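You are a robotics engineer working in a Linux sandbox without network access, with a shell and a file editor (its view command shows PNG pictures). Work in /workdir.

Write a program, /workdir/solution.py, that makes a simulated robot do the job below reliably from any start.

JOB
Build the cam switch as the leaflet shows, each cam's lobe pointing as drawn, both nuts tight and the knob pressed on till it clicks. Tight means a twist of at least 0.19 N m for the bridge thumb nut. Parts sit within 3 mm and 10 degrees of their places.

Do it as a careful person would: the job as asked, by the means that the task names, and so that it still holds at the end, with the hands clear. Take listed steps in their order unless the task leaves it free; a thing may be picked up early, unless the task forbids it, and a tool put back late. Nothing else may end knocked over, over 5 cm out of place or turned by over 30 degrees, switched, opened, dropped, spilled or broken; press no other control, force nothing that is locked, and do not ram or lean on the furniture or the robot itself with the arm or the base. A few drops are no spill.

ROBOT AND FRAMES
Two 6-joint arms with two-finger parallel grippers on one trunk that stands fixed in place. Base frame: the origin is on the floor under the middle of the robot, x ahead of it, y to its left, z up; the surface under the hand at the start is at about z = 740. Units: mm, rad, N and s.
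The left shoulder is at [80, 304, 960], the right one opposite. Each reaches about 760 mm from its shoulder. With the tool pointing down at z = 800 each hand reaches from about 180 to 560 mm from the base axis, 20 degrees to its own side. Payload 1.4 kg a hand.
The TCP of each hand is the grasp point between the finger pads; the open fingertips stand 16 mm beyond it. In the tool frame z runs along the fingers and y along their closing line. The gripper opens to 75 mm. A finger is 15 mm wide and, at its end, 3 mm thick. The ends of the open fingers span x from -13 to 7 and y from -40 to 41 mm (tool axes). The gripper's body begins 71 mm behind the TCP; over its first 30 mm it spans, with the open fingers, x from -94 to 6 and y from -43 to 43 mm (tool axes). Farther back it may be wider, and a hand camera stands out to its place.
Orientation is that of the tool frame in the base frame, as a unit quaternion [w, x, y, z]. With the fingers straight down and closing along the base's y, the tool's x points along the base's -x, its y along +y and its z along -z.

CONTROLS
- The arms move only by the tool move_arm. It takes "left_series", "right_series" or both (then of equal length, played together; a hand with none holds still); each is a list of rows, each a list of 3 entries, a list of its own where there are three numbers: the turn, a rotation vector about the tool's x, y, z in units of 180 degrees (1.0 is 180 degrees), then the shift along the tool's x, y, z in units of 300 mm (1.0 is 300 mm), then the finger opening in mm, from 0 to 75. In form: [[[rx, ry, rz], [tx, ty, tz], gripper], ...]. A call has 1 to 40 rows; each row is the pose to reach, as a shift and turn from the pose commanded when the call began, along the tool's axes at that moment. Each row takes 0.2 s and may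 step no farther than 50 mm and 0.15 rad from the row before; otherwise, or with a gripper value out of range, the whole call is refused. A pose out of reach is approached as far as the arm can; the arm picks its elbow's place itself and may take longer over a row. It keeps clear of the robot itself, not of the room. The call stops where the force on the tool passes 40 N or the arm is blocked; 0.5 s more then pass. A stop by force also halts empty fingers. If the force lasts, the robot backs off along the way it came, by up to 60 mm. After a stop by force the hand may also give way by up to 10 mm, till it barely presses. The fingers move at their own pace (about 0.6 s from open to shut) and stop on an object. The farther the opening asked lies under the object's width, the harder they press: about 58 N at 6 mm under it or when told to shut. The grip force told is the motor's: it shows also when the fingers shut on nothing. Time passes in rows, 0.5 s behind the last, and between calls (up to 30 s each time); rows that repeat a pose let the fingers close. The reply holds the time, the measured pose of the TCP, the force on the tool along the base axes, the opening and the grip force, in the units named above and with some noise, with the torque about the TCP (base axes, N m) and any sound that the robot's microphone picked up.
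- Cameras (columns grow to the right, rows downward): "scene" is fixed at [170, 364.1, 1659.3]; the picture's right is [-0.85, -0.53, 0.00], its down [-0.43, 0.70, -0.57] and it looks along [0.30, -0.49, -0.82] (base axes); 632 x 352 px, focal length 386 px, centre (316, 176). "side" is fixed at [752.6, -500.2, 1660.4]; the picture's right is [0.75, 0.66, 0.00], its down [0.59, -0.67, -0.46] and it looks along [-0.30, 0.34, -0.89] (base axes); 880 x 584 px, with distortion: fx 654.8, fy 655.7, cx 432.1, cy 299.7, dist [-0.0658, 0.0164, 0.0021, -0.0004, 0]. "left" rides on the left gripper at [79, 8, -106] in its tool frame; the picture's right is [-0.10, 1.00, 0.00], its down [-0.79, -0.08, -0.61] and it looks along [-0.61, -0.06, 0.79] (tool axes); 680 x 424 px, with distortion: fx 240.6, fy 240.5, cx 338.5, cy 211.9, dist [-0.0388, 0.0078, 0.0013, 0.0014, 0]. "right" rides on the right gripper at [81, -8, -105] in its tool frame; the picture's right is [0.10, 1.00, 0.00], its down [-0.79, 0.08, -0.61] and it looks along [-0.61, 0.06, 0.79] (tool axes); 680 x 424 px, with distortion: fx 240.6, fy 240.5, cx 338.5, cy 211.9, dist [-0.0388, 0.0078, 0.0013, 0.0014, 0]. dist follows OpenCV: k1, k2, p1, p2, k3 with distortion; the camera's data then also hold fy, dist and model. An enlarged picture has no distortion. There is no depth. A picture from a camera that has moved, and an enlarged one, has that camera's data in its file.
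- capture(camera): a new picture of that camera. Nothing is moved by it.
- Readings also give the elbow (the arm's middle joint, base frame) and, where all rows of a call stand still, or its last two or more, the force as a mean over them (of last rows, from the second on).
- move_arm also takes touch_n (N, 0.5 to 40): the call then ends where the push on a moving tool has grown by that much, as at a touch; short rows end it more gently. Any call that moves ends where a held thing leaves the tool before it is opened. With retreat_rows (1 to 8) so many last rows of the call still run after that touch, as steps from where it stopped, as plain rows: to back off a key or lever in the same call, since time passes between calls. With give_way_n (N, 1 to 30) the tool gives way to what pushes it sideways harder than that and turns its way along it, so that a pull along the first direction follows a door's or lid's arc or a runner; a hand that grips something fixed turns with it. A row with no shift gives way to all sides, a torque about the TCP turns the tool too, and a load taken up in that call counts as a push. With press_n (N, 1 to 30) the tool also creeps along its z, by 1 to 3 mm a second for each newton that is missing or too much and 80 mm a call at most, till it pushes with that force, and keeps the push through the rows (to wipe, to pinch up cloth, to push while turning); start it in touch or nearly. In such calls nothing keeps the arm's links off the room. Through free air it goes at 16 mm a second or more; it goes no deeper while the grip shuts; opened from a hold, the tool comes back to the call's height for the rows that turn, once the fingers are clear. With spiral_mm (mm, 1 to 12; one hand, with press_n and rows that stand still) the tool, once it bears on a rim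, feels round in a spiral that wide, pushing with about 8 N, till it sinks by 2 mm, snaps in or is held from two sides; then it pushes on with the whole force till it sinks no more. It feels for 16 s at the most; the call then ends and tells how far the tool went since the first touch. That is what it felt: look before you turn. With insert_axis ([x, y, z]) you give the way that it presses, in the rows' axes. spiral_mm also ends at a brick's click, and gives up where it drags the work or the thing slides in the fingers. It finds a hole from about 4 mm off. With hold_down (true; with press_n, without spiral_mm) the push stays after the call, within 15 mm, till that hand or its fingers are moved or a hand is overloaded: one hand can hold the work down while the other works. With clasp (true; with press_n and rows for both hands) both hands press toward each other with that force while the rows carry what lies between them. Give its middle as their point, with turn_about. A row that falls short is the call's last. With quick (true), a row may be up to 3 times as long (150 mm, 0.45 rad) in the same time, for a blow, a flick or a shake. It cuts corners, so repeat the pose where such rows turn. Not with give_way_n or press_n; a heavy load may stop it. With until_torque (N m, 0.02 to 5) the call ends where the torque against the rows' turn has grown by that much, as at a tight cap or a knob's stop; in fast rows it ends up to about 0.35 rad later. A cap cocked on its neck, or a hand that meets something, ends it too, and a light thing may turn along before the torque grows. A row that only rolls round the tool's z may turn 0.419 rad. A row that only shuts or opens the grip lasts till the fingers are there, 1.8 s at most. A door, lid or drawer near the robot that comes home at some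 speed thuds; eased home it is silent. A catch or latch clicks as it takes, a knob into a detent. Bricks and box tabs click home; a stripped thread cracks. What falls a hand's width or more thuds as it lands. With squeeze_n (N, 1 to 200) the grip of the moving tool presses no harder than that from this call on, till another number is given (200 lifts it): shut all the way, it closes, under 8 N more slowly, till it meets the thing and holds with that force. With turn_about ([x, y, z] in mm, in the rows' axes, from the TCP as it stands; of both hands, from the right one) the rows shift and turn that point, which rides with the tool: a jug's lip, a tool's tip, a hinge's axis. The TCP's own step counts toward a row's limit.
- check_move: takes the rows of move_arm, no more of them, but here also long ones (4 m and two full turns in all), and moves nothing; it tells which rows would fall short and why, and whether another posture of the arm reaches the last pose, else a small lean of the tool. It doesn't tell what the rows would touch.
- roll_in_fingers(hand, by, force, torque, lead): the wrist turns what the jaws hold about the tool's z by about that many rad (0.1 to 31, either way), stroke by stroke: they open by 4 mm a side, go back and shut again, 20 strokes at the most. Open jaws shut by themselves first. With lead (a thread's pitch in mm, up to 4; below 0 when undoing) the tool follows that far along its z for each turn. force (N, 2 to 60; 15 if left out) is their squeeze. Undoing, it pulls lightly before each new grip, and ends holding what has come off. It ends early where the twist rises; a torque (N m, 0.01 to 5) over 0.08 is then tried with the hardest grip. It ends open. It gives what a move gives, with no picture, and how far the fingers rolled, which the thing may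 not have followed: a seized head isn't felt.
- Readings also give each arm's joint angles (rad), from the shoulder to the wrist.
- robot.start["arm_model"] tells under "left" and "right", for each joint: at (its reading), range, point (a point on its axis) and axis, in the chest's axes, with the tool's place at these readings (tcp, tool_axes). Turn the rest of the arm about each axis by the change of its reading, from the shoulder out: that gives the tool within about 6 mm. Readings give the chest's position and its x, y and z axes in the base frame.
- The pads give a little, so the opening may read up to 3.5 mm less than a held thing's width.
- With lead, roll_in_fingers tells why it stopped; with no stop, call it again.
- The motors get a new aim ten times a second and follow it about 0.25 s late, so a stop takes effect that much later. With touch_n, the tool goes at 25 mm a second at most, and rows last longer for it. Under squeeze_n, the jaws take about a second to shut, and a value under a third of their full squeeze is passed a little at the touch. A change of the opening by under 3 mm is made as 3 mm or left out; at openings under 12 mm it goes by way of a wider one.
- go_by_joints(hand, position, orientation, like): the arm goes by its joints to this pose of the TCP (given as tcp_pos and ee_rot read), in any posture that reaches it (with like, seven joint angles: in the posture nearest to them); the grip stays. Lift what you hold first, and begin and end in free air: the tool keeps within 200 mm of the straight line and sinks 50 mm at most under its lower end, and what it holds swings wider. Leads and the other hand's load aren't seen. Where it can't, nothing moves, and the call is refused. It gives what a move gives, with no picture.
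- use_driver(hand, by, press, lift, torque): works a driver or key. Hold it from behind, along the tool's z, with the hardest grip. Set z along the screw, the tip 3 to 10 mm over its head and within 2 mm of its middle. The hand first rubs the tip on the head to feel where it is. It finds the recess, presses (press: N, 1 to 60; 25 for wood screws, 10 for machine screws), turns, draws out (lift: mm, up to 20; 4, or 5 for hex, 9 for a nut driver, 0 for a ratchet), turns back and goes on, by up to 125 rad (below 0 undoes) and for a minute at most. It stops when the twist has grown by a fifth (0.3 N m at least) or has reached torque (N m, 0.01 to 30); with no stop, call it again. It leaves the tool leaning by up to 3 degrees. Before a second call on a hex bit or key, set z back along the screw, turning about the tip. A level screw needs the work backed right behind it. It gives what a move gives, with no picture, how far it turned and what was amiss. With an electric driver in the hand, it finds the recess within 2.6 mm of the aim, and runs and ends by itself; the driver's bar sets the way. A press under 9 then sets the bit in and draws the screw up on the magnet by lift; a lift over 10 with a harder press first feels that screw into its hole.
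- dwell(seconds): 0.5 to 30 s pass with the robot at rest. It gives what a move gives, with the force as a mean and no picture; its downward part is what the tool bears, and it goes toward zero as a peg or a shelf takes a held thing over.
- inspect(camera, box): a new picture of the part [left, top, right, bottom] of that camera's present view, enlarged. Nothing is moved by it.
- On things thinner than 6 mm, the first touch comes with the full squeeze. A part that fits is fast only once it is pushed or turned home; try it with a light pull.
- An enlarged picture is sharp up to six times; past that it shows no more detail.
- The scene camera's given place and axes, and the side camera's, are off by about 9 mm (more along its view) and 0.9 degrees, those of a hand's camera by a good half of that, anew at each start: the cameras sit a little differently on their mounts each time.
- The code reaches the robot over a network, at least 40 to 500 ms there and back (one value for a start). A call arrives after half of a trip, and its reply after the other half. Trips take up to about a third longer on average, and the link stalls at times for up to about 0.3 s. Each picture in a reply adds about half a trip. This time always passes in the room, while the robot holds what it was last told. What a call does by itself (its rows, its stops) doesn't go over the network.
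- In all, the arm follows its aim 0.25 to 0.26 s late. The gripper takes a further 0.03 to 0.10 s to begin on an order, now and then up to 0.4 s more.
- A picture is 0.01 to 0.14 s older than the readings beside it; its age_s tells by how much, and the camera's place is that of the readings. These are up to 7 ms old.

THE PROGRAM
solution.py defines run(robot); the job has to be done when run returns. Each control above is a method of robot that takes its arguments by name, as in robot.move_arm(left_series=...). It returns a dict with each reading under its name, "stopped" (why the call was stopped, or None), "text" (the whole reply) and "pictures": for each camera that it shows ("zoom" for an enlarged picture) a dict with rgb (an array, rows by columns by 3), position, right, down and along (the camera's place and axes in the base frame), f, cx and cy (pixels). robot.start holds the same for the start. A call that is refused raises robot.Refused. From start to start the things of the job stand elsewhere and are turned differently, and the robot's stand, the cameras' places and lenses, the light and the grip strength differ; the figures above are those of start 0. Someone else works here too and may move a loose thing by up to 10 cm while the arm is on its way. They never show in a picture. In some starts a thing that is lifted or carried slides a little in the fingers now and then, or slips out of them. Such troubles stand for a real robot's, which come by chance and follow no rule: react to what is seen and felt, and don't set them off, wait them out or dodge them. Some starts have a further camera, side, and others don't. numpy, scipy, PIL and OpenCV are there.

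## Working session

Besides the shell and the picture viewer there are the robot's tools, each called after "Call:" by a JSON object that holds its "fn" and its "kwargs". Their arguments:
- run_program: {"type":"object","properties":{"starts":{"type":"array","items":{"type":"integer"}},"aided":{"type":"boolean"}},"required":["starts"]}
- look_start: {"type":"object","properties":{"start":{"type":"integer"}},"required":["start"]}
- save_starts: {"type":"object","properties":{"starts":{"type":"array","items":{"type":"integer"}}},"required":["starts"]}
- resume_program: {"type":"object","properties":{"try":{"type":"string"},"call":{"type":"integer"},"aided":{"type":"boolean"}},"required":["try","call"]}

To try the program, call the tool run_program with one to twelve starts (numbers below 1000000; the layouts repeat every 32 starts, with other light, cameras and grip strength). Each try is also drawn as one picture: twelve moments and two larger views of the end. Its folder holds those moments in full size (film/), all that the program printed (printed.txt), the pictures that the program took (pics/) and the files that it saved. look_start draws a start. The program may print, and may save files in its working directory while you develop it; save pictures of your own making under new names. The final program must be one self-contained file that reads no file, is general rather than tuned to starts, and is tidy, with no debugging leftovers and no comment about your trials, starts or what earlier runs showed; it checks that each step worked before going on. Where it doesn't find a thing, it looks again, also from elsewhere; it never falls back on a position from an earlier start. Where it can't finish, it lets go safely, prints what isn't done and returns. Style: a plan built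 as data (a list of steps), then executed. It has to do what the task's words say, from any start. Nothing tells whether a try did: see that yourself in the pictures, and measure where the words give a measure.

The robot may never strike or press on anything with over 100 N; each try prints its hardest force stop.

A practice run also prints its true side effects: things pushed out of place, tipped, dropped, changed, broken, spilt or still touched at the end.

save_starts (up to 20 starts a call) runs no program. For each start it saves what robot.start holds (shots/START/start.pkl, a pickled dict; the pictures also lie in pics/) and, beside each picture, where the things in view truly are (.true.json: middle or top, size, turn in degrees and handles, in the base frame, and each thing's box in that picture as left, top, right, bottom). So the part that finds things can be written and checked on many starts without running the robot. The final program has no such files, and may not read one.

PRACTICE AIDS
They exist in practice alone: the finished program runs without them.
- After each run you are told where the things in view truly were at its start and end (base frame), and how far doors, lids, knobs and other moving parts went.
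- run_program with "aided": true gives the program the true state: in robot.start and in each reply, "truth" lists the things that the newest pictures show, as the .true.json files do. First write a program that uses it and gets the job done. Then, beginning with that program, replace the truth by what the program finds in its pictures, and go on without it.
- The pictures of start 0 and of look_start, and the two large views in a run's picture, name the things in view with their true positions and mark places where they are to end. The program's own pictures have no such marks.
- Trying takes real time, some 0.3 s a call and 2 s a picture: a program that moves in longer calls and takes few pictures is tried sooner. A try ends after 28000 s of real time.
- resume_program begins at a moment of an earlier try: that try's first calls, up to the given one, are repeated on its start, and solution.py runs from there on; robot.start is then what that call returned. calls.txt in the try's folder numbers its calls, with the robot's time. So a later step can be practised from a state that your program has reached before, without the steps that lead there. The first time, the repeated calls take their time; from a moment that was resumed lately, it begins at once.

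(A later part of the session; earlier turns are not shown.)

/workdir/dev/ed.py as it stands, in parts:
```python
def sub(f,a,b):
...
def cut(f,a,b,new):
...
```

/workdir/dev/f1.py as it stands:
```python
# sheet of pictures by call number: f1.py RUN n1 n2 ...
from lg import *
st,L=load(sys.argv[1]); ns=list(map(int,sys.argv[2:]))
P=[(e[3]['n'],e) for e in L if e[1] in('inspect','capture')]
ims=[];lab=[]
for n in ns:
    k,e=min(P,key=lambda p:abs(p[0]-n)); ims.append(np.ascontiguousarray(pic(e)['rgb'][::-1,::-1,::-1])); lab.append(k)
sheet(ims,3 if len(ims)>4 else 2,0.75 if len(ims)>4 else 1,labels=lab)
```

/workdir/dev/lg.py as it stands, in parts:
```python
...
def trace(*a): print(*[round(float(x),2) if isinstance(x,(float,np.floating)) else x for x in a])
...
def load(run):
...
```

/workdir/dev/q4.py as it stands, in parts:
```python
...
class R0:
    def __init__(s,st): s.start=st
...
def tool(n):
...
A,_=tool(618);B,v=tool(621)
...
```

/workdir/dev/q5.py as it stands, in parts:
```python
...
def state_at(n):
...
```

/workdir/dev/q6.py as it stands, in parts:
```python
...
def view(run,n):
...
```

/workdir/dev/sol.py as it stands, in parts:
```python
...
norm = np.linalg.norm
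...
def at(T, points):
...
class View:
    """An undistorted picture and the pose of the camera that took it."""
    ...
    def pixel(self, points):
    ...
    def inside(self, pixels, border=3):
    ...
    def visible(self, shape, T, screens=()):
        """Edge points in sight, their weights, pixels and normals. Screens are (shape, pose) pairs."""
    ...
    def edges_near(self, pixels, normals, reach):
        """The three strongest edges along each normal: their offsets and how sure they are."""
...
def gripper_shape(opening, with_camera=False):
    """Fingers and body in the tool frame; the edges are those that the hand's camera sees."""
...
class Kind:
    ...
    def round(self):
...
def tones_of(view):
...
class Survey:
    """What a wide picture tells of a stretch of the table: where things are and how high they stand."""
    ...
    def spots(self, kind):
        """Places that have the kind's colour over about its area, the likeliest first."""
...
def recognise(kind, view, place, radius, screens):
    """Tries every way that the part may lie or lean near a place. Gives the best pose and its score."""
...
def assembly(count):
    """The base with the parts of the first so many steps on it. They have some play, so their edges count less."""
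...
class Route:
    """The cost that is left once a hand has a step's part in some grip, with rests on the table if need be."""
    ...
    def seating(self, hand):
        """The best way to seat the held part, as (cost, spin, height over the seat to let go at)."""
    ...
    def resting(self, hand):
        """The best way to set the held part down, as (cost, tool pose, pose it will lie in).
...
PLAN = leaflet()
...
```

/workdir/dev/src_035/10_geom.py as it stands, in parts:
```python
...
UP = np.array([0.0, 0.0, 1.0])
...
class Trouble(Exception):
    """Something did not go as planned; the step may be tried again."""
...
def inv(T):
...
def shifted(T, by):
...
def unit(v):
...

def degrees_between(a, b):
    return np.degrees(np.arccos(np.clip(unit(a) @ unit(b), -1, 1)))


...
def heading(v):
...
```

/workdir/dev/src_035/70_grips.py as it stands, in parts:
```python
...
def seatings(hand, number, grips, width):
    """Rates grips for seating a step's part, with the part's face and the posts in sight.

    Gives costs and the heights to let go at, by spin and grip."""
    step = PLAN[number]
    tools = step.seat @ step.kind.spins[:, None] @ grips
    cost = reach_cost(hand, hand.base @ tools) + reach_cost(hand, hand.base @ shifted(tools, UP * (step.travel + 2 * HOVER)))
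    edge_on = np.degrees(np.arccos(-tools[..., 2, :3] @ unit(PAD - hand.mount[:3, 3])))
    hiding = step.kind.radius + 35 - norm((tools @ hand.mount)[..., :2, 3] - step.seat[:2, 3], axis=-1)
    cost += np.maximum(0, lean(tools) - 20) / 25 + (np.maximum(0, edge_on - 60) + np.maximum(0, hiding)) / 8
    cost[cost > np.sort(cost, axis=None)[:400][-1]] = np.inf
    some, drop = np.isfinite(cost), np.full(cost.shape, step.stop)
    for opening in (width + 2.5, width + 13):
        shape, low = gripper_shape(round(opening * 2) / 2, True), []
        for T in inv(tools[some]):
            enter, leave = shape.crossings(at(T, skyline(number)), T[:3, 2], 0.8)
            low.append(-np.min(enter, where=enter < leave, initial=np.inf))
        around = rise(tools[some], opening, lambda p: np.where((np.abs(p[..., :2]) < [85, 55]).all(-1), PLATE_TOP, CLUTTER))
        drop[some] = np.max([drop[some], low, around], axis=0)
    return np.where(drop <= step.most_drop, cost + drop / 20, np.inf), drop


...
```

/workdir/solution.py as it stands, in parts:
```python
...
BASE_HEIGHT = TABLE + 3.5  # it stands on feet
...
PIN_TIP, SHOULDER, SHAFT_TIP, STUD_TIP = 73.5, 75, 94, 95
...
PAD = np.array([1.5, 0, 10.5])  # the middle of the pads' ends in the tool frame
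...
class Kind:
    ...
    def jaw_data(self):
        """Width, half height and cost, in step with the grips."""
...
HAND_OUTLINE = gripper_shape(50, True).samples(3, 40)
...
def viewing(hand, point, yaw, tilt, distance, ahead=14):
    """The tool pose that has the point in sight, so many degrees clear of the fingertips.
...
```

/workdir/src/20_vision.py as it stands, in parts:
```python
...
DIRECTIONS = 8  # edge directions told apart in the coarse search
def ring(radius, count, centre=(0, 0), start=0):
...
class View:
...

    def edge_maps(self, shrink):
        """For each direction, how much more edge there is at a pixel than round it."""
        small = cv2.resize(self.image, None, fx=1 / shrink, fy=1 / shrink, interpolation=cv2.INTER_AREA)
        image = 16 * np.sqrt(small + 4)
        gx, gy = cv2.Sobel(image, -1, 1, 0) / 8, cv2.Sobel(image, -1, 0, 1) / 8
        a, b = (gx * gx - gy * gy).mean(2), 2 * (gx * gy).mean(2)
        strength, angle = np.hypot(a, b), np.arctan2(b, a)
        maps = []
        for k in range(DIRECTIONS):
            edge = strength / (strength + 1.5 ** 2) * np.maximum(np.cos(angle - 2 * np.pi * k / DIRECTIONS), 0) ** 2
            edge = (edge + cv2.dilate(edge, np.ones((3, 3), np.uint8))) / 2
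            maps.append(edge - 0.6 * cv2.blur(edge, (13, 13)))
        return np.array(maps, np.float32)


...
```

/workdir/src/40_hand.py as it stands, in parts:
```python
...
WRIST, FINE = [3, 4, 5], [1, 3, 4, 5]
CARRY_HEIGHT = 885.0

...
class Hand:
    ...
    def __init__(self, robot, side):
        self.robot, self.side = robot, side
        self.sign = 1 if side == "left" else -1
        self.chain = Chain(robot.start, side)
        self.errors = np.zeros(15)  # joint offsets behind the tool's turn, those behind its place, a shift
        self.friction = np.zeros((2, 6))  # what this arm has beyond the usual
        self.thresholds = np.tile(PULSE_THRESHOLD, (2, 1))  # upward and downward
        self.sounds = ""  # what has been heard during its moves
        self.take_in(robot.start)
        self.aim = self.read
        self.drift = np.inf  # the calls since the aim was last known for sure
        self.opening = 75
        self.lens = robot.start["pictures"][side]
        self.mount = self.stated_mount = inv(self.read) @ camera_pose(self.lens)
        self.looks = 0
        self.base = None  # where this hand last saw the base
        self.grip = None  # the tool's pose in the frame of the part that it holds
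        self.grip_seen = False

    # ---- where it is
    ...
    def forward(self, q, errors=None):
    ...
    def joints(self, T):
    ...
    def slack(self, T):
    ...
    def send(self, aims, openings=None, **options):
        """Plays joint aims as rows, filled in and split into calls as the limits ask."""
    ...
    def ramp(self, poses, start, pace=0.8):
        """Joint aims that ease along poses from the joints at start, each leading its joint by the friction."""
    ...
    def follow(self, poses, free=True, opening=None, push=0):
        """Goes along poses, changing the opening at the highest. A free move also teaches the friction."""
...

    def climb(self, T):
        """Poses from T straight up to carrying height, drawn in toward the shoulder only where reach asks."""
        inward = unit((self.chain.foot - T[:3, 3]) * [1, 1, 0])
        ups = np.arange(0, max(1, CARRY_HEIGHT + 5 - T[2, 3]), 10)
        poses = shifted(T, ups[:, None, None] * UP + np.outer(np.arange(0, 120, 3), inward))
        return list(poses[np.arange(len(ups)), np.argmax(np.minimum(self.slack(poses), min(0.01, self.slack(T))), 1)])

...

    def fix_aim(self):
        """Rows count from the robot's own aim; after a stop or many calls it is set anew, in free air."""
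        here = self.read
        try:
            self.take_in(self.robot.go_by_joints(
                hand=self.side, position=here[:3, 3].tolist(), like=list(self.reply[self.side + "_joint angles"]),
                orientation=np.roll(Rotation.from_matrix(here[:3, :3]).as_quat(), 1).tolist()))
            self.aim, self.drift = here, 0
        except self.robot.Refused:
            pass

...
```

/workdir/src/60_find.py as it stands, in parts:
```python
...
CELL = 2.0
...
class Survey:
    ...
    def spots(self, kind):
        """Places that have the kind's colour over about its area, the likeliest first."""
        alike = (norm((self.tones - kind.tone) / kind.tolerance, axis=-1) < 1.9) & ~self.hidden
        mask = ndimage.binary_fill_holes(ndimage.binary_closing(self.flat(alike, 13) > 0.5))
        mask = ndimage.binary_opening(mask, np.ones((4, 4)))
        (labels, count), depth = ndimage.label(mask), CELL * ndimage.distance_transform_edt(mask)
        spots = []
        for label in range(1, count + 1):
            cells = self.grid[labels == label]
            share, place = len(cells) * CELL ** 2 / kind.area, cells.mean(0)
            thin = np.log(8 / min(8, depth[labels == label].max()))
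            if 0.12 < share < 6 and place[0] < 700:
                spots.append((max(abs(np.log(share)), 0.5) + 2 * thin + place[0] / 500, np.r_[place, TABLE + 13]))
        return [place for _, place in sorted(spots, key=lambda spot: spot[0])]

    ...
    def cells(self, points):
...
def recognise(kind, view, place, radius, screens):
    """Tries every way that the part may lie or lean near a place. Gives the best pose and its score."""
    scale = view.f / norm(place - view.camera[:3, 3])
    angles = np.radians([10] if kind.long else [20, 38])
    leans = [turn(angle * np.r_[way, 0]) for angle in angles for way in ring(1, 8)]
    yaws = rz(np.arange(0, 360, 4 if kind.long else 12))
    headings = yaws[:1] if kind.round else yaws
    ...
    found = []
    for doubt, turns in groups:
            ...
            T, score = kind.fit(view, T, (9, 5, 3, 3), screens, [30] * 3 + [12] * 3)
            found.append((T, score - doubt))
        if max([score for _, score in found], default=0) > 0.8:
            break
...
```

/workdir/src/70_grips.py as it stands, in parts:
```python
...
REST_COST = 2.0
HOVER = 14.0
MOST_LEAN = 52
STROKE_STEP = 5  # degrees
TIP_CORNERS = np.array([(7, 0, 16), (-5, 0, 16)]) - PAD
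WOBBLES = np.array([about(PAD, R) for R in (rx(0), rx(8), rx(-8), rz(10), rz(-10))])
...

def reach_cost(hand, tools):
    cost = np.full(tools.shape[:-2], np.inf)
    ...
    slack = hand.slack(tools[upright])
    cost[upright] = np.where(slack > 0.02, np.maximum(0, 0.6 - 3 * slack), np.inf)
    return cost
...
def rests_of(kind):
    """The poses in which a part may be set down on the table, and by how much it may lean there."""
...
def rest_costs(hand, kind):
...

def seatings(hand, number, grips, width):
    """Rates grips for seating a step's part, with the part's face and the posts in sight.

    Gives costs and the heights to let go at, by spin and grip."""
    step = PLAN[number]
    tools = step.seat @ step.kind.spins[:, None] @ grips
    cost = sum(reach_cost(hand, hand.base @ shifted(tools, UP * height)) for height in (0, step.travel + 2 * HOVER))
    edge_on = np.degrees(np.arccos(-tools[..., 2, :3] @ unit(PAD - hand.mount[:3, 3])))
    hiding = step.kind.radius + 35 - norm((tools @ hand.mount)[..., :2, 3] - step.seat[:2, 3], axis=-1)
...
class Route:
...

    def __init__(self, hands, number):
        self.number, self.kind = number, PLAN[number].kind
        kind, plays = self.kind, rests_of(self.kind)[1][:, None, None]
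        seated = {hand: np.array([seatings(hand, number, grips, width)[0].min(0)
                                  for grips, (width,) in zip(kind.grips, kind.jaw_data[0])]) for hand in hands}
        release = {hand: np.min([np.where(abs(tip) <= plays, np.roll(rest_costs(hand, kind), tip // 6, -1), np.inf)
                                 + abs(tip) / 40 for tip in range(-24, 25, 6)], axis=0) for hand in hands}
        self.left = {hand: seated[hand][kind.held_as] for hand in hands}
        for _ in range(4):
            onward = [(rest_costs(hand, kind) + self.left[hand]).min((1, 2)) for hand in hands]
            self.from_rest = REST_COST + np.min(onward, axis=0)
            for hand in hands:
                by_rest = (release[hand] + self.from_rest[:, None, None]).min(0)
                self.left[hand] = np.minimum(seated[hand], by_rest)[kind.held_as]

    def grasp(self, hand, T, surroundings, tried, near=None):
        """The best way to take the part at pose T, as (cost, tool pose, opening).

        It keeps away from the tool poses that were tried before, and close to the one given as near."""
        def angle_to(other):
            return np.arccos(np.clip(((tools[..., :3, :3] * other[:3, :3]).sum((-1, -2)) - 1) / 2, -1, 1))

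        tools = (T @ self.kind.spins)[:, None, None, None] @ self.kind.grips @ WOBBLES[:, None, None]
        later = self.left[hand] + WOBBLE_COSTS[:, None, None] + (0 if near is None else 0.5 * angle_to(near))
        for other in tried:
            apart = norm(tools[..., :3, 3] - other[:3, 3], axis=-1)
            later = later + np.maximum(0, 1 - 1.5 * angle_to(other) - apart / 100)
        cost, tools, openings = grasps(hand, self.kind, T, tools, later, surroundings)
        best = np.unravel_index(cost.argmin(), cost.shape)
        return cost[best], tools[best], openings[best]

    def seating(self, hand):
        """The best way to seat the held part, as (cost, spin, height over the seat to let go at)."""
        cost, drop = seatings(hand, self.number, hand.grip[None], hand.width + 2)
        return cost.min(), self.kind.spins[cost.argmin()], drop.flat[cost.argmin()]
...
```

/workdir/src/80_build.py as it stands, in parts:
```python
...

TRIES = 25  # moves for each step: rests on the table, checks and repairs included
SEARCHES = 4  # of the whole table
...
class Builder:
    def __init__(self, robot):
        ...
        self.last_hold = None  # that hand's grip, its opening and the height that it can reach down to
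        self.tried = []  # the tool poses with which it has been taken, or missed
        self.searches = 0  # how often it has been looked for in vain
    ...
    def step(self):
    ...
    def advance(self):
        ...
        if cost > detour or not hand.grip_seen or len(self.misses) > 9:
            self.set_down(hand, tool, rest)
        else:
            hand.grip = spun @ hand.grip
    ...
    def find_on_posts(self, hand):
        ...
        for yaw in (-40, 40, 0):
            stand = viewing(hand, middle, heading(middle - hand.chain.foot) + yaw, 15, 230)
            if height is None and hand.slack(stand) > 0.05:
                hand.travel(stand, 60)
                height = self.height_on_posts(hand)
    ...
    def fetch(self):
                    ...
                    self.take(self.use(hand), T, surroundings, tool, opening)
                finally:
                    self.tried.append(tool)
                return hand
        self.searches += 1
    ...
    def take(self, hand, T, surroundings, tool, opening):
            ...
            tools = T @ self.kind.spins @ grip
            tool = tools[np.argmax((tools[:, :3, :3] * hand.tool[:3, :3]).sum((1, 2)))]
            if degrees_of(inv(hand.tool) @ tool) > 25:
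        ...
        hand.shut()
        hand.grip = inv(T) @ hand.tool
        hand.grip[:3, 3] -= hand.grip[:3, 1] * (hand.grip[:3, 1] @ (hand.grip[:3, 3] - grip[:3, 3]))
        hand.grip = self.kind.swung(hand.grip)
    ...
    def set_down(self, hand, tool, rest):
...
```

View /workdir/v/m.png

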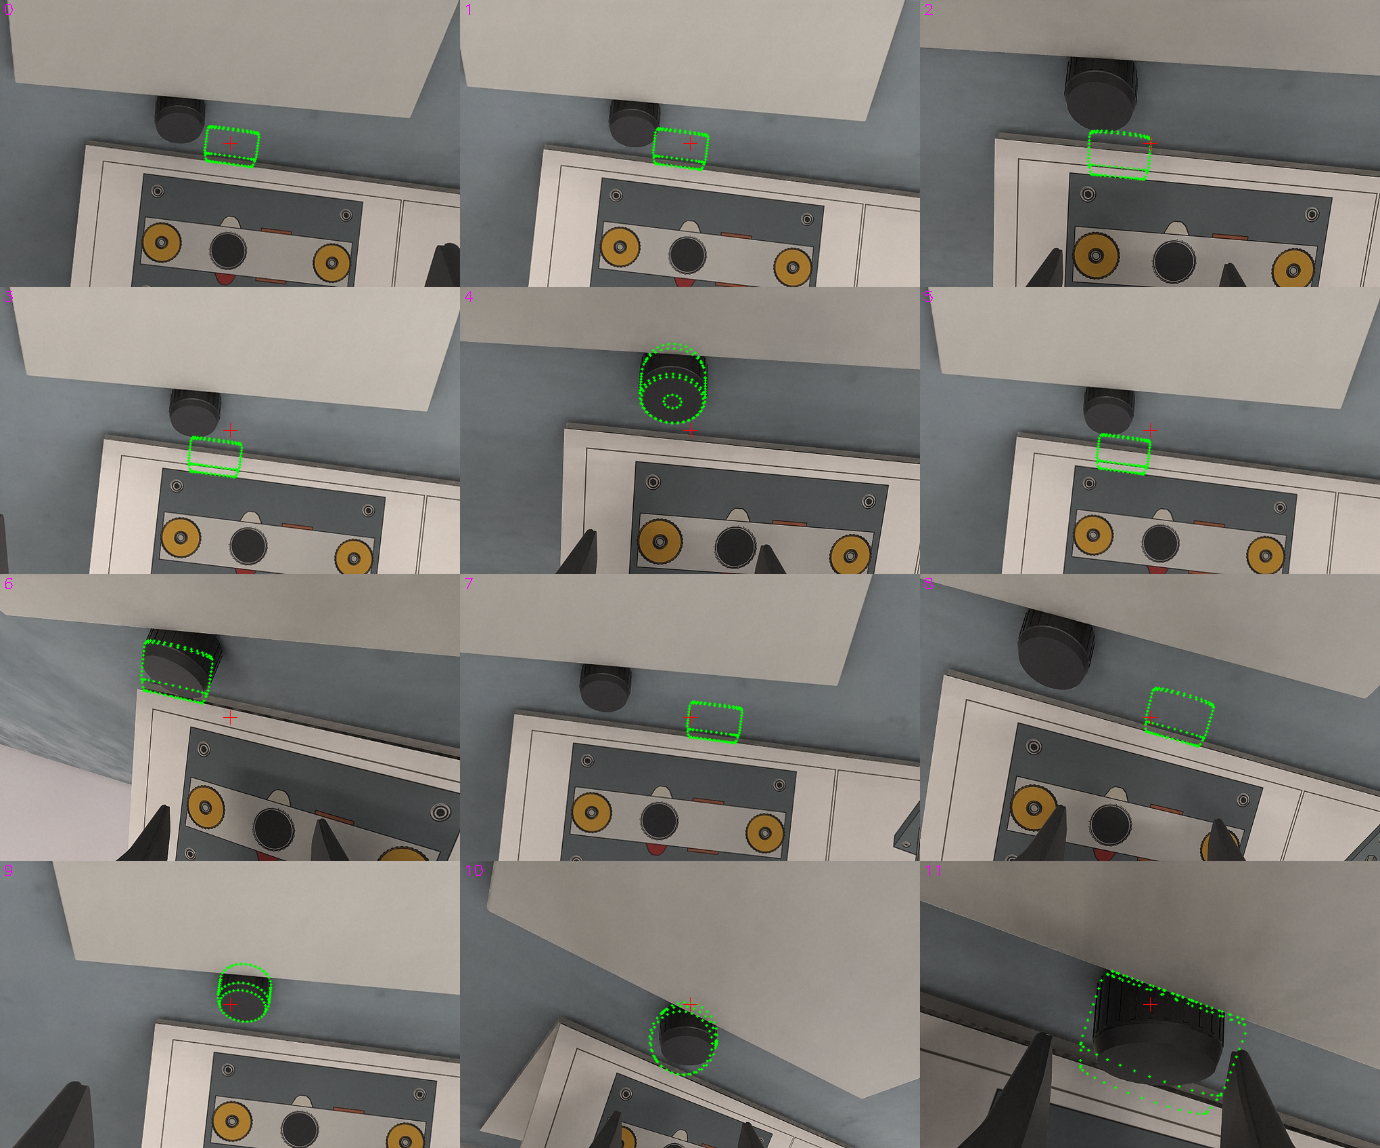

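```bash
cd /workdir/dev; cat > q7.py <<'E'
# collect surveys and close looks from the logs
from lg import *
import re,os
out=[]
for d in sorted(glob.glob('/workdir/runs/03[35]*')):
    run=os.path.basename(d); st,L=load(run); lines=open(d+'/trace.txt').read().split('\n')
    looks={}
    for i,e in enumerate(L):
        if e[1]=='note' and 'look' in e[2]: looks[e[3]['n']]=(L[i-1],e)
    for i,l in enumerate(lines):
        m=re.match(r'\[(\d+) \d+\] spot (.*) \[(.*)\] (\S+) (\S+)',l)
        if not m: continue
        n=int(m[1]); place=np.array(m[3].split(),float)
        k=n
        while any(x.startswith(f'[{k} ') and ' spot ' in x for x in lines): k-=1
        nxt=lines[i+1:i+16]; fetched=' fetch ' in nxt[0] and any(' closed ' in x for x in nxt) and not any('TROUBLE' in x for x in nxt[:5])
        out.append(dict(run=run,n=n,number=int(looks[n][1][0][1:]),place=place,score=float(m[4]),ok=m[5],fetched=fetched,close=(looks[n][0][3]['pictures']['zoom'],looks[n][1][2]),k=k,wide=(looks[k][0][3]['pictures']['zoom'],looks[k][1][2])))
pickle.dump(out,open('spots.pkl','wb')); print(len(out),sum(o['fetched'] for o in out))
E
python3 q7.py; cat > q8.py <<'E'
from lg import *
def V(p):
    d=dict(p[0]); d['rgb']=cv2.imdecode(d['rgb'],1); return View(d,p[1]['cam'])
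def scr(o,p): return [(gripper_shape(round(p[1]['width']*2)/2),p[1]['tool']),(assembly(o['number']),p[1]['base'])]
if __name__=='__main__':
  S=pickle.load(open('spots.pkl','rb')); part=int(sys.argv[1]); out={}
  for i,o in list(enumerate(S))[part::2]:
    kind=PLAN[o['number']].kind; v=V(o['close']); w=V(o['wide'])
    sv=Survey(w,scr(o,o['wide']),w.camera[1,3]); T,s=recognise(kind,v,o['place'],6+kind.radius/2,scr(o,o['close']))
    out[i]=(T,s,sv.table_tone)
  pickle.dump(out,open(f'spots_{part}.pkl','wb'))
E
(time python3 q8.py 0) & python3 q8.py 1; wait
```

```text
473 390
real	2m2.113s
user	2m0.451s
sys	0m0.682s
```

```bash
cd /workdir/dev; cat > q9.py <<'E'
from q8 import *
S=pickle.load(open('spots.pkl','rb')); R=pickle.load(open('spots_0.pkl','rb'))|pickle.load(open('spots_1.pkl','rb'))
def tone(kind,view,T,table):
    inner=at(T,kind.middle+0.6*(kind.shape.corners-kind.middle)); px=view.pixel(inner); x,y=px[view.inside(px)].round().astype(int).T
    return np.median(tones_of(view)[y,x],0)-table
def weakest(kind,view,T,screens):
    import scipy.linalg as sl
    P,w,px,n=view.visible(kind.shape,T,screens); off,sure=view.edges_near(px,n,3); met=(sure*np.exp(-off**2/2)).max(1)
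    return sl.eigh((n*(w*met)[:,None]).T@n,(n*w[:,None]).T@n)[0][0]
if __name__=='__main__':
  rows={}
  for i,o in enumerate(S):
    T,s,table=R[i]; kind=PLAN[o['number']].kind
    if T is None or s<0.3: continue
    v=V(o['close']); t=tone(kind,v,T,table); a=norm((t-kind.tone)/kind.tolerance); b=norm(t/kind.tolerance)
    rows.setdefault(kind.name,[]).append((o['fetched'],s,a,b,weakest(kind,v,T,scr(o,o['close'])),t[0],o['run'],o['n']))
  for k,r in rows.items():
    g=[x for x in r if x[0]]; A=np.array([x[1:6] for x in g]); print(k,len(g),'min',A.min(0),'max',A.max(0),'worst ratio',np.sort(A[:,1]/A[:,2])[-3:],'weakest',np.sort(A[:,3])[:4])
    for x in r:
        if not x[0] and x[1]>0.42 and x[2]<3.5: print('    other',np.array(x[1:6]),x[6:])
E
python3 q9.py
```

```text
barrier 95 min [ 0.82  0.13  3.47  0.81 -0.18] max [0.92 1.18 4.05 0.97 0.18] worst ratio [0.28 0.3  0.3 ] weakest [0.81 0.82 0.82 0.83]
    other [0.83 0.67 4.14 0.83 0.06] ('035_start59', 335)
switch 94 min [ 0.65  0.11  1.17  0.63 -1.02] max [ 0.85  2.22  4.63  0.86 -0.17] worst ratio [1.22 1.67 1.88] weakest [0.63 0.65 0.65 0.65]
    other [ 0.69  0.43  2.67  0.66 -0.57] ('033_start56', 538)
    other [ 0.69  1.72  4.67  0.68 -1.  ] ('033_start58', 516)
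    other [ 0.82  0.7   2.32  0.83 -0.5 ] ('033_start78', 478)
    other [ 0.62  1.72  1.46  0.57 -0.27] ('033_start84', 123)
    other [ 0.72  1.39  1.71  0.74 -0.35] ('035_start62', 101)
    other [ 0.72  1.35  4.33  0.68 -0.94] ('035_start63', 572)
    other [ 0.69  1.27  1.91  0.76 -0.39] ('035_start64', 92)
    other [ 0.72  0.8   2.29  0.74 -0.48] ('035_start67', 91)
    other [ 0.78  0.83  2.29  0.68 -0.47] ('035_start70', 222)
    other [ 0.45  2.45  0.77  0.11 -0.13] ('035_start71', 443)
    other [ 0.46  1.85  1.29  0.37 -0.24] ('035_start71', 444)
red cam 24 min [ 0.78  0.17  4.74  0.78 -0.54] max [ 0.84  1.63  6.59  0.88 -0.06] worst ratio [0.16 0.17 0.25] weakest [0.78 0.79 0.8  0.8 ]
yellow cam 24 min [ 0.77  0.18  5.04  0.78 -0.52] max [0.88 2.43 7.31 0.9  0.2 ] worst ratio [0.2  0.22 0.33] weakest [0.78 0.8  0.82 0.83]
blue cam 24 min [ 0.76  0.18  3.16  0.76 -0.55] max [ 0.86  1.54  4.45  0.87 -0.06] worst ratio [0.2  0.33 0.35] weakest [0.76 0.79 0.79 0.8 ]
white cam 24 min [0.79 0.64 4.99 0.79 0.35] max [0.86 2.33 7.53 0.88 0.57] worst ratio [0.4  0.42 0.47] weakest [0.79 0.81 0.82 0.82]
    other [0.85 0.91 6.45 0.84 0.48] ('033_start55', 552)
bridge 28 min [0.51 0.35 1.74 0.26 0.11] max [0.93 2.12 4.15 0.96 0.62] worst ratio [0.73 0.91 0.96] weakest [0.26 0.33 0.73 0.75]
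    other [0.83 0.85 2.59 0.8  0.3 ] ('033_start84', 547)
    other [0.48 3.09 0.29 0.2  0.02] ('033_start84', 548)
    other [0.84 0.35 3.16 0.81 0.41] ('033_start84', 550)
    other [0.42 1.87 3.92 0.38 0.4 ] ('033_start84', 551)
    other [0.8  0.94 2.63 0.8  0.29] ('033_start84', 554)
    other [0.79 0.37 3.05 0.79 0.39] ('033_start84', 557)
    other [0.76 0.34 3.22 0.77 0.42] ('033_start84', 562)
    other [0.47 2.45 0.97 0.23 0.15] ('033_start84', 564)
    other [0.79 0.42 3.02 0.78 0.39] ('033_start84', 566)
    other [0.45 1.94 3.66 0.42 0.33] ('033_start84', 567)
    other [0.75 0.54 3.5  0.77 0.46] ('033_start84', 570)
    other [0.75 0.46 3.04 0.77 0.39] ('033_start84', 575)
    other [0.47 1.8  3.71 0.45 0.36] ('033_start84', 579)
    other [0.86 0.69 3.36 0.83 0.41] ('035_start61', 521)
    other [0.82 0.81 3.79 0.8  0.55] ('035_start68', 605)
    other [0.82 1.22 4.19 0.8  0.61] ('035_start68', 608)
thumb nut 53 min [ 0.52  0.47  3.16  0.54 -0.53] max [0.8  2.84 6.5  0.84 0.33] worst ratio [0.36 0.38 0.44] weakest [0.54 0.58 0.69 0.71]
    other [ 0.51  1.99  5.49  0.49 -0.48] ('035_start61', 579)
    other [ 0.49  2.05  5.53  0.5  -0.49] ('035_start61', 716)
knob 24 min [ 0.67  0.19  2.21  0.62 -0.89] max [ 0.88  1.13  4.12  0.9  -0.45] worst ratio [0.27 0.39 0.43] weakest [0.62 0.69 0.73 0.75]
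    other [ 0.44  3.03  1.07  0.23 -0.01] ('033_start55', 947)
    other [ 0.84  0.4   3.4   0.86 -0.73] ('033_start69', 877)
    other [ 0.51  1.77  1.79  0.11 -0.31] ('035_start59', 922)
numpy/_core/fromnumeric.py:3860: RuntimeWarning: Mean of empty slice.
  return _methods._mean(a, axis=axis, dtype=dtype,
numpy/_core/_methods.py:136: RuntimeWarning: invalid value encountered in divide
  ret = um.true_divide(
```

```bash
cd /workdir; cp -r src dev/src_036; cp solution.py dev/final_036.py; cd dev; cat > /tmp/e.py <<'E'
import sys; sys.path.insert(0,'/workdir/dev')
from ed import *
# --- fits that meet edges one way only
sub('20_vision.py','''    def edge_maps(self, shrink):''','''    def least_met(self, shape, T, screens):
        """The share of a shape's edges that is met in its worst direction. A fit to a straight line has little."""
        _, weights, pixels, normals = self.visible(shape, T, screens)
        if len(weights) < 3:
            return 0
        offsets, sure = self.edges_near(pixels, normals, 3)
        across = weights * (ring(1, 2 * DIRECTIONS) @ normals.T) ** 2
        return (across @ (sure * np.exp(-offsets ** 2 / 2)).max(1) / (across.sum(1) + 1e-6)).min()

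    def edge_maps(self, shrink):''')
sub('60_find.py','found.append((T, score - doubt))','found.append((T, min(score, view.least_met(kind.shape, T, screens) + 0.15) - doubt))')
sub('60_find.py','''            cells = self.grid[labels == label]
            share, place = len(cells) * CELL ** 2 / kind.area, cells.mean(0)
            thin = np.log(8 / min(8, depth[labels == label].max()))
''','''            cells, depths = self.grid[labels == label], depth[labels == label]
            share, place = len(cells) * CELL ** 2 / kind.area, cells[depths > 0.6 * depths.max()].mean(0)
            thin = np.log(8 / min(8, depths.max()))
''')
# --- carrying height
sub('40_hand.py','CARRY_HEIGHT = 885.0','CLEAR_HEIGHT = BASE_HEIGHT + STUD_TIP + 28  # nothing that travels hangs lower')
sub('40_hand.py','''        self.grip_seen = False
''','''        self.load = None  # that part's corners
        self.grip_seen = False
''')
cut('40_hand.py','    def climb(self, T):','    def fix_aim','''    def carrying_height(self, tools):
        """How high tools have to be for the hand and its load to pass over all that stands on the table."""
        points = HAND_OUTLINE if self.grip is None else np.vstack([HAND_OUTLINE, at(inv(self.grip), self.load)])
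        return CLEAR_HEIGHT - (tools[..., 2, :3] @ points.T).min(-1)

    def drawn_in(self, poses, slack):
        """The poses, drawn in toward the shoulder only where they would not have that much slack."""
        inward = np.array([unit(way) for way in (self.chain.foot - poses[:, :3, 3]) * [1, 1, 0]])
        poses = shifted(poses[:, None], inward[:, None] * np.arange(0, 120, 3)[:, None])
        return list(poses[np.arange(len(poses)), np.argmax(np.minimum(self.slack(poses), min(0.01, slack)), 1)])

    def climb(self, T):
        """Poses from T straight up to carrying height."""
        ups = np.arange(0, max(1, self.carrying_height(T) + 6 - T[2, 3]), 10)
        return self.drawn_in(shifted(T, np.outer(ups, UP)), self.slack(T))

    def travel(self, goal, opening=None):
        """Goes up, over everything that stands on the table and down to the goal."""
        if self.slack(goal) < -0.05:
            raise Trouble(f"a place is out of the {self.side} arm's reach")
        if self.drift > 30:
            self.send(self.ramp(self.climb(self.tool), self.q))
            self.fix_aim()
        up, down = self.climb(self.tool), self.climb(goal)[::-1]
        ends, share = np.array([up[-1], down[0]]), np.linspace(0, 1, 20)[1:-1]
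        over = self.forward(np.c_[1 - share, share] @ self.joints(ends))
        over[:, 2, 3] = np.maximum(over[:, 2, 3], self.carrying_height(over).clip(min=ends[:, 2, 3].min()))
        self.follow(up + self.drawn_in(over, self.slack(ends).min()) + down, opening=opening)

''')
sub('80_build.py','''        hand.grip = inv(T) @ hand.tool
''','''        hand.grip, hand.load = inv(T) @ hand.tool, self.kind.shape.corners
''')
sub('80_build.py','''            stand = viewing(hand, middle, heading(middle - hand.chain.foot) + yaw, 15, 230)
            if height is None and hand.slack(stand) > 0.05:
''','''            stand = hand.climb(viewing(hand, middle, heading(middle - hand.chain.foot) + yaw, 15, 230))[-1]
            if height is None and hand.slack(stand) > 0:
''')
# --- the planner learns from grips that led nowhere
sub('70_grips.py','''def reach_cost(hand, tools):''','''def reach_cost(hand, tools, least_slack=LEAST_SLACK):''')
sub('70_grips.py','np.where(slack > 0.02,','np.where(slack > least_slack,')
sub('70_grips.py','MOST_LEAN = 52\n','MOST_LEAN = 52\nLEAST_SLACK = 0.02\n')
sub('70_grips.py','def seatings(hand, number, grips, width):','def seatings(hand, number, grips, width, least_slack=LEAST_SLACK):')
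sub('70_grips.py','''    Gives costs and the heights to let go at, by spin and grip."""''','''    The least slack is that over the posts. Gives costs and the heights to let go at, by spin and grip."""''')
sub('70_grips.py','''    cost = sum(reach_cost(hand, hand.base @ shifted(tools, UP * height)) for height in (0, step.travel + 2 * HOVER))
''','''    cost = reach_cost(hand, hand.base @ tools)
    cost += reach_cost(hand, hand.base @ shifted(tools, UP * (step.travel + 2 * HOVER)), least_slack)
''')
sub('70_grips.py','hand.grip[None], hand.width + 2)','hand.grip[None], hand.width + 2, -0.05)')
cut('70_grips.py','''    def __init__(self, hands, number):''','''    def grasp(self''','''    def __init__(self, hands, number):
        self.hands, self.number, self.kind = hands, number, PLAN[number].kind
        kind, plays = self.kind, rests_of(self.kind)[1][:, None, None]
        self.seated, self.released, self.doubts, self.left = {}, {}, {}, {}
        for hand in hands:
            self.seated[hand] = np.array([seatings(hand, number, grips, width)[0].min(0)
                                          for grips, (width,) in zip(kind.grips, kind.jaw_data[0])])
            tipped = [np.where(abs(tip) <= plays, np.roll(rest_costs(hand, kind), tip // 6, -1) + abs(tip) / 40, np.inf)
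                      for tip in range(-24, 25, 6)]
            self.released[hand], self.doubts[hand] = np.min(tipped, axis=0), 0
        self.solve()

    def solve(self):
        """Works back from the seat, allowing one more rest each time."""
        self.from_rest = np.full(len(rests_of(self.kind)[0]), np.inf)
        for _ in range(5):
            for hand in self.hands:
                by_rest = (self.released[hand] + self.from_rest[:, None, None]).min(0)
                self.left[hand] = (np.minimum(self.seated[hand], by_rest) + self.doubts[hand])[self.kind.held_as]
            onward = [(rest_costs(hand, self.kind) + self.left[hand]).min((1, 2)) for hand in self.hands]
            self.from_rest = REST_COST + np.min(onward, axis=0)

    def doubt(self, hand):
        """Makes the hand's present grip and those like it dearer, so that no way is gone over and over."""
        grips = (self.kind.spins @ hand.grip)[:, None, None]
        apart = norm((grips - self.kind.grips) @ [*PAD, 1], axis=-1) / 20 + 4 * angles(self.kind.grips, grips)
        self.doubts[hand] += np.maximum(0, 1 - apart.min(0))
        self.solve()

''')
cut('70_grips.py','''        def angle_to(other):''','''        tools = (T @ self.kind.spins)''','')
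sub('70_grips.py','0.5 * angle_to(near)','0.5 * angles(tools, near)')
sub('70_grips.py','1.5 * angle_to(other)','1.5 * angles(tools, other)')
sub('70_grips.py','It keeps away from the tool poses that were tried before','It keeps away from the tool poses that were tried in vain')
sub('10_geom.py','''def degrees_between(a, b):''','''def angles(A, B):
    """The angles between poses, any number at a time."""
    return np.arccos(np.clip(((A[..., :3, :3] * B[..., :3, :3]).sum((-1, -2)) - 1) / 2, -1, 1))


def degrees_between(a, b):''')
sub('80_build.py','tool = tools[np.argmax((tools[:, :3, :3] * hand.tool[:3, :3]).sum((1, 2)))]','tool = tools[angles(tools, hand.tool).argmin()]')
sub('80_build.py','''                finally:
                    self.tried.append(tool)
''','''                except self.setbacks:
                    self.tried.append(tool)
                    raise
''')
sub('80_build.py','# the tool poses with which it has been taken, or missed','# the tool poses with which it could not be taken')
sub('80_build.py','''            self.set_down(hand, tool, rest)
        else:''','''            self.route.doubt(hand)
            self.set_down(hand, tool, rest)
        else:''')
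sub('80_build.py','TRIES = 25','TRIES = 30')
E
python3 /tmp/e.py; cd ..; dev/build.sh dev/rec.py dev/x_main.py dev/x_lim.py; python3 dev/final.py; grep -n CARRY src/*; cd dev; python3 q4.py | tail -24; python3 q6.py
```

```text
unused ['_']
undefined set()
1930 lines, longest 120
[ 321. -128.  851.] lean 35 lowest 834 over post None slack 0.11
[ 321. -128.  861.] lean 35 lowest 844 over post None slack 0.11
[ 321. -128.  871.] lean 35 lowest 854 over post None slack 0.11
[ 321. -128.  881.] lean 35 lowest 864 over post None slack 0.11
[ 324. -117.  884.] lean 32 lowest 869 over post None slack 0.24
[ 328. -106.  885.] lean 29 lowest 869 over post None slack 0.37
[333. -96. 888.] lean 26 lowest 866 over post None slack 0.38
[338. -86. 894.] lean 23 lowest 866 over post None slack 0.37
[344. -77. 900.] lean 21 lowest 866 over post None slack 0.36
[350. -68. 904.] lean 18 lowest 866 over post None slack 0.36
[358. -60. 908.] lean 16 lowest 866 over post None slack 0.36
[366. -52. 910.] lean 14 lowest 866 over post None slack 0.36
[375. -44. 912.] lean 12 lowest 866 over post None slack 0.36
[384. -37. 912.] lean 12 lowest 866 over post None slack 0.37
[394. -31. 912.] lean 12 lowest 866 over post 28 slack 0.39
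[405. -24. 911.] lean 13 lowest 866 over post 29 slack 0.4
[417. -18. 909.] lean 14 lowest 866 over post 32 slack 0.42
[429. -12. 906.] lean 17 lowest 866 over post 38 slack 0.44
[442.  -5. 902.] lean 19 lowest 866 over post 29 slack 0.41
[456.   1. 897.] lean 22 lowest 866 over post 30 slack 0.37
[469.   8. 892.] lean 24 lowest 866 over post 30 slack 0.34
[483.  15. 886.] lean 27 lowest 866 over post 29 slack 0.32
[497.  22. 882.] lean 30 lowest 869 over post 30 slack 0.28
[497.  22. 872.] lean 30 lowest 859 over post 20 slack 0.32
1070 eye [ 293. -317. 1075.] place [ 638. -281.  753.] found [ 633. -281.  759.] axis [ 0.67 -0.07  0.74] 0.34 [680 423] [294.1 483.1] 1429.3
1075 eye [ 294. -285. 1073.] place [ 634. -279.  753.] found [ 627. -286.  752.] axis [-0.03 -1.   -0.  ] 0.32 [680 423] [375.2 481.9] 1425.8
1077 eye [ 536. -288.  866.] place [ 663. -286.  753.] found [ 653. -304.  739.] axis [-0.06 -0.04  1.  ] 0.41 [680 423] [341.  444.8] 614.6
1084 eye [ 297. -284. 1075.] place [ 632. -290.  753.] found [ 624. -287.  755.] axis [-0.12 -0.99  0.03] 0.34 [680 423] [412.1 522. ] 1420.8
1086 eye [ 529. -300.  869.] place [ 661. -296.  753.] found [ 652. -303.  740.] axis [-0.03  0.01 -1.  ] 0.43 [680 423] [334.3 437.4] 623.3
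1093 eye [ 296. -295. 1075.] place [ 634. -285.  753.] found [ 645. -298.  759.] axis [ 0.66 -0.06  0.75] 0.34 [680 423] [365.9 504. ] 1424.2
1095 eye [ 553. -213.  815.] place [ 669. -293.  753.] found [ 654. -312.  747.] axis [ 0.47 -0.05  0.88] 0.47 [680 423] [369.6 412.3] 559.4
1101 eye [ 296. -282. 1075.] place [ 639. -266.  753.] found [ 630. -255.  764.] axis [ 0.67 -0.06  0.74] 0.25 [680 423] [348.2 491. ] 1425.8
1103 eye [ 542. -282.  859.] place [ 662. -268.  753.] found [ 660. -284.  756.] axis [0.37 0.   0.93] 0.27 [680 423] [334.9 413.2] 567.1
1109 eye [ 295. -266. 1074.] place [ 627. -312.  753.] found [ 633. -307.  740.] axis [ 0.05 -0.01  1.  ] 0.72 [680 423] [539.6 517.7] 1417.4
1111 eye [ 536. -376.  845.] place [ 624. -318.  753.] found [ 633. -315.  760.] axis [-0.51 -0.44  0.74] 0.4 [680 423] [337.4 435.5] 535.1
1113 eye [ 538. -375.  809.] place [ 631. -316.  753.] found [ 633. -313.  758.] axis [ 0.55 -0.02  0.84] 0.4 [680 423] [346.8 390.1] 1125.1
```

```bash
cd /workdir/dev; cat > q10.py <<'E'
from q8 import *
S=pickle.load(open('spots.pkl','rb')); R=pickle.load(open('spots_0.pkl','rb'))|pickle.load(open('spots_1.pkl','rb'))
part=int(sys.argv[1]); D={}
for i,o in list(enumerate(S))[part::2]:
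    T,s,_=R[i]; kind=PLAN[o['number']].kind
    if T is None or s<0.5: continue
    v=V(o['close']); w=V(o['wide']); sv=Survey(w,scr(o,o['wide']),w.camera[1,3]); P=sv.spots(kind)
    eye=w.camera[:3,3]; m=at(T,kind.middle); true=eye+(m-eye)*(753-eye[2])/(m[2]-eye[2])
    place=o['place'] if kind.long or not P else min(P,key=lambda p:norm(p-o['place']))
    T2,s2=recognise(kind,v,place,6+kind.radius/2,scr(o,o['close']))
    D.setdefault(kind.name,[]).append((norm(o['place']-true),norm(place-true)))
    d=norm(at(T2,kind.middle)-m); a=degrees_between(T2[:3,2],T[:3,2])
    if abs(s2-s)>0.04 or d>5 or 8<a<172: print(o['run'],o['n'],kind.name,o['fetched'],'old',round(s,2),'new',round(s2,2),'d',round(d,1),'a',round(a),np.round(D[kind.name][-1]))
for k,d in D.items(): print(k,len(d),np.mean(d,0),np.max(d,0))
E
python3 q10.py 0 > /tmp/a.txt 2>&1 & python3 q10.py 1 > /tmp/b.txt 2>&1; wait; cat /tmp/a.txt /tmp/b.txt; cat > q11.py <<'E'
from q5 import *
import time
for n in (339,351,363,456):
    number,hands=state_at(n); h=[h for h in hands if h.grip is not None][0]; t=time.time(); r=Route(hands,number); t1=time.time()
    print(n,r.seating(h)[::2],r.resting(h)[0],r.from_rest.min()); r.doubt(h); print('  ',r.resting(h)[0],r.from_rest.min(),np.sort(r.doubts[h].ravel())[-6:],round(t1-t,1),round(time.time()-t1,2))
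E
python3 q11.py 033_start82
```

```text
033_start54 571 bridge False old 0.68 new 0.63 d 0.0 a 0 [6. 6.]
035_start60 919 knob True old 0.76 new 0.57 d 0.7 a 2 [1. 1.]
035_start62 579 bridge True old 0.57 new 0.47 d 21.5 a 26 [12. 12.]
035_start68 614 bridge False old 0.75 new 0.73 d 5.5 a 5 [13. 13.]
barrier 45 [1.15 1.4 ] [2.09 2.75]
red cam 10 [1.56 2.13] [2.99 3.78]
switch 51 [2.58 2.93] [6.57 6.75]
blue cam 10 [2.93 3.51] [4.54 5.61]
bridge 24 [11.38 11.38] [81.9 81.9]
thumb nut 27 [3.56 3.61] [6.39 7.34]
knob 18 [2.85 2.67] [7.56 7.76]
yellow cam 14 [2.37 2.84] [5.   5.06]
white cam 16 [4.46 4.7 ] [6.74 7.5 ]
035_start59 536 switch True old 0.72 new 0.68 d 3.5 a 7 [7. 8.]
035_start59 922 knob False old 0.51 new 0.82 d 27.5 a 39 [18. 38.]
035_start68 617 bridge False old 0.53 new 0.53 d 21.9 a 12 [25. 25.]
switch 52 [3.02 3.24] [7.48 8.16]
barrier 51 [1.2  1.37] [2.2  2.42]
yellow cam 10 [2.22 2.78] [3.06 4.09]
white cam 9 [3.7  3.45] [5.4  6.44]
bridge 28 [13.1 13.1] [92.04 92.04]
thumb nut 27 [3.61 3.67] [9.66 9.92]
knob 8 [6.23 6.81] [21.33 37.6 ]
red cam 14 [1.99 2.64] [3.56 4.27]
blue cam 14 [2.8  3.43] [5.89 6.52]
339 (np.float64(1.8561653280957722), np.float64(23.49501338062199)) 3.9252403216996896 3.9252403216996896
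   4.796710265735371 4.796710265735371 [0.   0.04 0.14 0.45 0.56 0.87] 2.6 0.46
351 (np.float64(1.9223409539883392), np.float64(24.36656862571138)) 3.9252403216996896 3.9252403216996896
   4.810831422708796 4.810831422708796 [0.   0.08 0.18 0.5  0.6  0.89] 2.2 0.31
363 (np.float64(1.9478310765222067), np.float64(24.4432113462598)) 3.9252403430440306 3.9252403216996896
   4.779729876563887 4.7797298552195455 [0.   0.05 0.14 0.47 0.55 0.85] 1.5 0.31
456 (np.float64(inf), np.float64(0.0)) 4.173552150218427 3.9252403216996896
   4.173552150218427 3.9252403216996896 [0.   0.   0.14 0.36 0.55 0.77] 1.5 0.31
```

```bash
cd /workdir; awk '/=== step 12/,/=== step 13/' runs/033_start84/trace.txt | grep -E 'route|fetch|TROUBLE|down| grip|spot|again' | cut -c1-150 | head -50; cd dev; python3 f1.py 033_start84 546 547 550 554 557 562 566 570 575 578 582 583 585 586 587 588
```

```text
[547 778] spot bridge [ 644.34 -339.13  753.  ] 0.83 True
[547 778] fetch bridge left [inf inf] [ 656.75 -340.89  738.02] 1.02 178.98 45.7
[548 778] spot bridge [ 362.77 -237.44  753.  ] 0.48 True
[549 778] spot bridge [ 461.22 -182.72  753.  ] 0.39 True
[550 778] spot bridge [ 648.81 -339.83  753.  ] 0.84 True
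[550 778] fetch bridge left [inf inf] [ 656.8  -340.85  738.08] 1.01 178.99 45.7
[551 778] spot bridge [ 452.03 -269.41  753.  ] 0.41 True
[554 793] spot bridge [ 637.41 -336.2   753.  ] 0.8 True
[554 793] fetch bridge left [inf inf] [ 654.05 -338.29  737.29] 1.1 178.9 45.7
[555 793] spot bridge [ 573.76 -535.1   753.  ] 0.52 False
[556 793] spot bridge [ 522.47 -453.49  753.  ] 0.53 False
[557 793] spot bridge [ 644.66 -332.02  753.  ] 0.79 True
[557 793] fetch bridge right [ inf 7.43] [ 653.76 -338.31  737.52] 1.14 47.65 60.0
[559 809] again 0.85 [5.21 1.88 0.86] [ 0.71 -0.51  1.14]
[559 809] TROUBLE there is no room to take the bridge
[562 813] spot bridge [ 641.59 -341.23  753.  ] 0.75 True
[562 813] fetch bridge left [inf inf] [ 655.13 -339.24  738.46] 1.15 178.85 45.7
[563 813] spot bridge [ 466.21 -441.31  753.  ] 0.51 False
[564 813] spot bridge [ 357.5  -226.87  753.  ] 0.46 True
[565 813] spot bridge [ 477.86 -180.69  753.  ] 0.4 True
[566 813] spot bridge [ 647.03 -339.32  753.  ] 0.79 True
[566 813] fetch bridge left [inf inf] [ 655.52 -339.4   738.15] 1.09 178.91 45.7
[567 813] spot bridge [ 465.76 -274.83  753.  ] 0.45 True
[570 835] spot bridge [ 637.19 -335.59  753.  ] 0.75 True
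[570 835] fetch bridge right [ inf 7.33] [ 652.51 -339.05  737.75] 1.04 49.54 60.0
[572 848] again 0.85 [4.7  1.55 5.09] [ 0.47 -0.45  0.19]
[572 848] TROUBLE there is no room to take the bridge
[575 854] spot bridge [ 641.93 -343.09  753.  ] 0.75 True
[575 854] fetch bridge left [inf inf] [ 655.52 -340.77  738.33] 1.08 178.92 45.7
[576 854] spot bridge [ 466.18 -447.11  753.  ] 0.48 False
[577 854] spot bridge [ 517.22 -503.22  753.  ] 0.44 False
[578 854] spot bridge [ 457.67 -179.57  753.  ] 0.4 True
[579 854] spot bridge [ 460.47 -270.41  753.  ] 0.47 True
[580 854] spot bridge [ 647.62 -340.23  753.  ] 0.77 True
[580 854] fetch bridge left [inf inf] [ 655.67 -340.33  738.29] 1.02 178.98 45.7
[583 875] spot bridge [ 634.43 -342.03  753.  ] 0.74 True
[583 875] fetch bridge right [ inf 8.14] [ 652.69 -338.4   737.26] 1.0 48.09 53.0
[585 887] again 0.87 [6.1 0.1 0.5] [ 0.66 -0.13  0.34]
[587 890] again 0.71 [-0.38  1.77  0.8 ] [0.66 0.09 1.42]
[589 891] again 0.74 [ 0.16 -0.24  0.03] [-0.02  0.05 -0.22]
[594 899]  grip 0.43 29.0 [ 4.89 -2.26 12.64] [ -2.35 -15.49  -1.86]
[594 899] TROUBLE the bridge cannot be made out in the hand
[594 899] route 12 right inf 0.0 2.85
[596 908] down [ 0.02 -0.56 -3.9 ]
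[598 912] fetch bridge right [0.7  0.22] [ 345. -170.  740.] 0.0 18.0 45.7
[602 923] again 0.93 [ 0.27 -6.32 -1.38] [ 0.3  -0.03 -1.02]
[604 926] again 0.91 [0.24 0.31 0.04] [-0.08  0.31 -0.1 ]
[608 932]  grip 0.87 29.4 [ 0.09  0.07 -0.07] [ 0.01 -0.01 -0.53]
[608 932] route 12 right 0.1 0.0 2.22
[611 935]  grip 0.81 29.4 [0.36 0.07 0.45] [ 0.21 -0.27  0.11]
```

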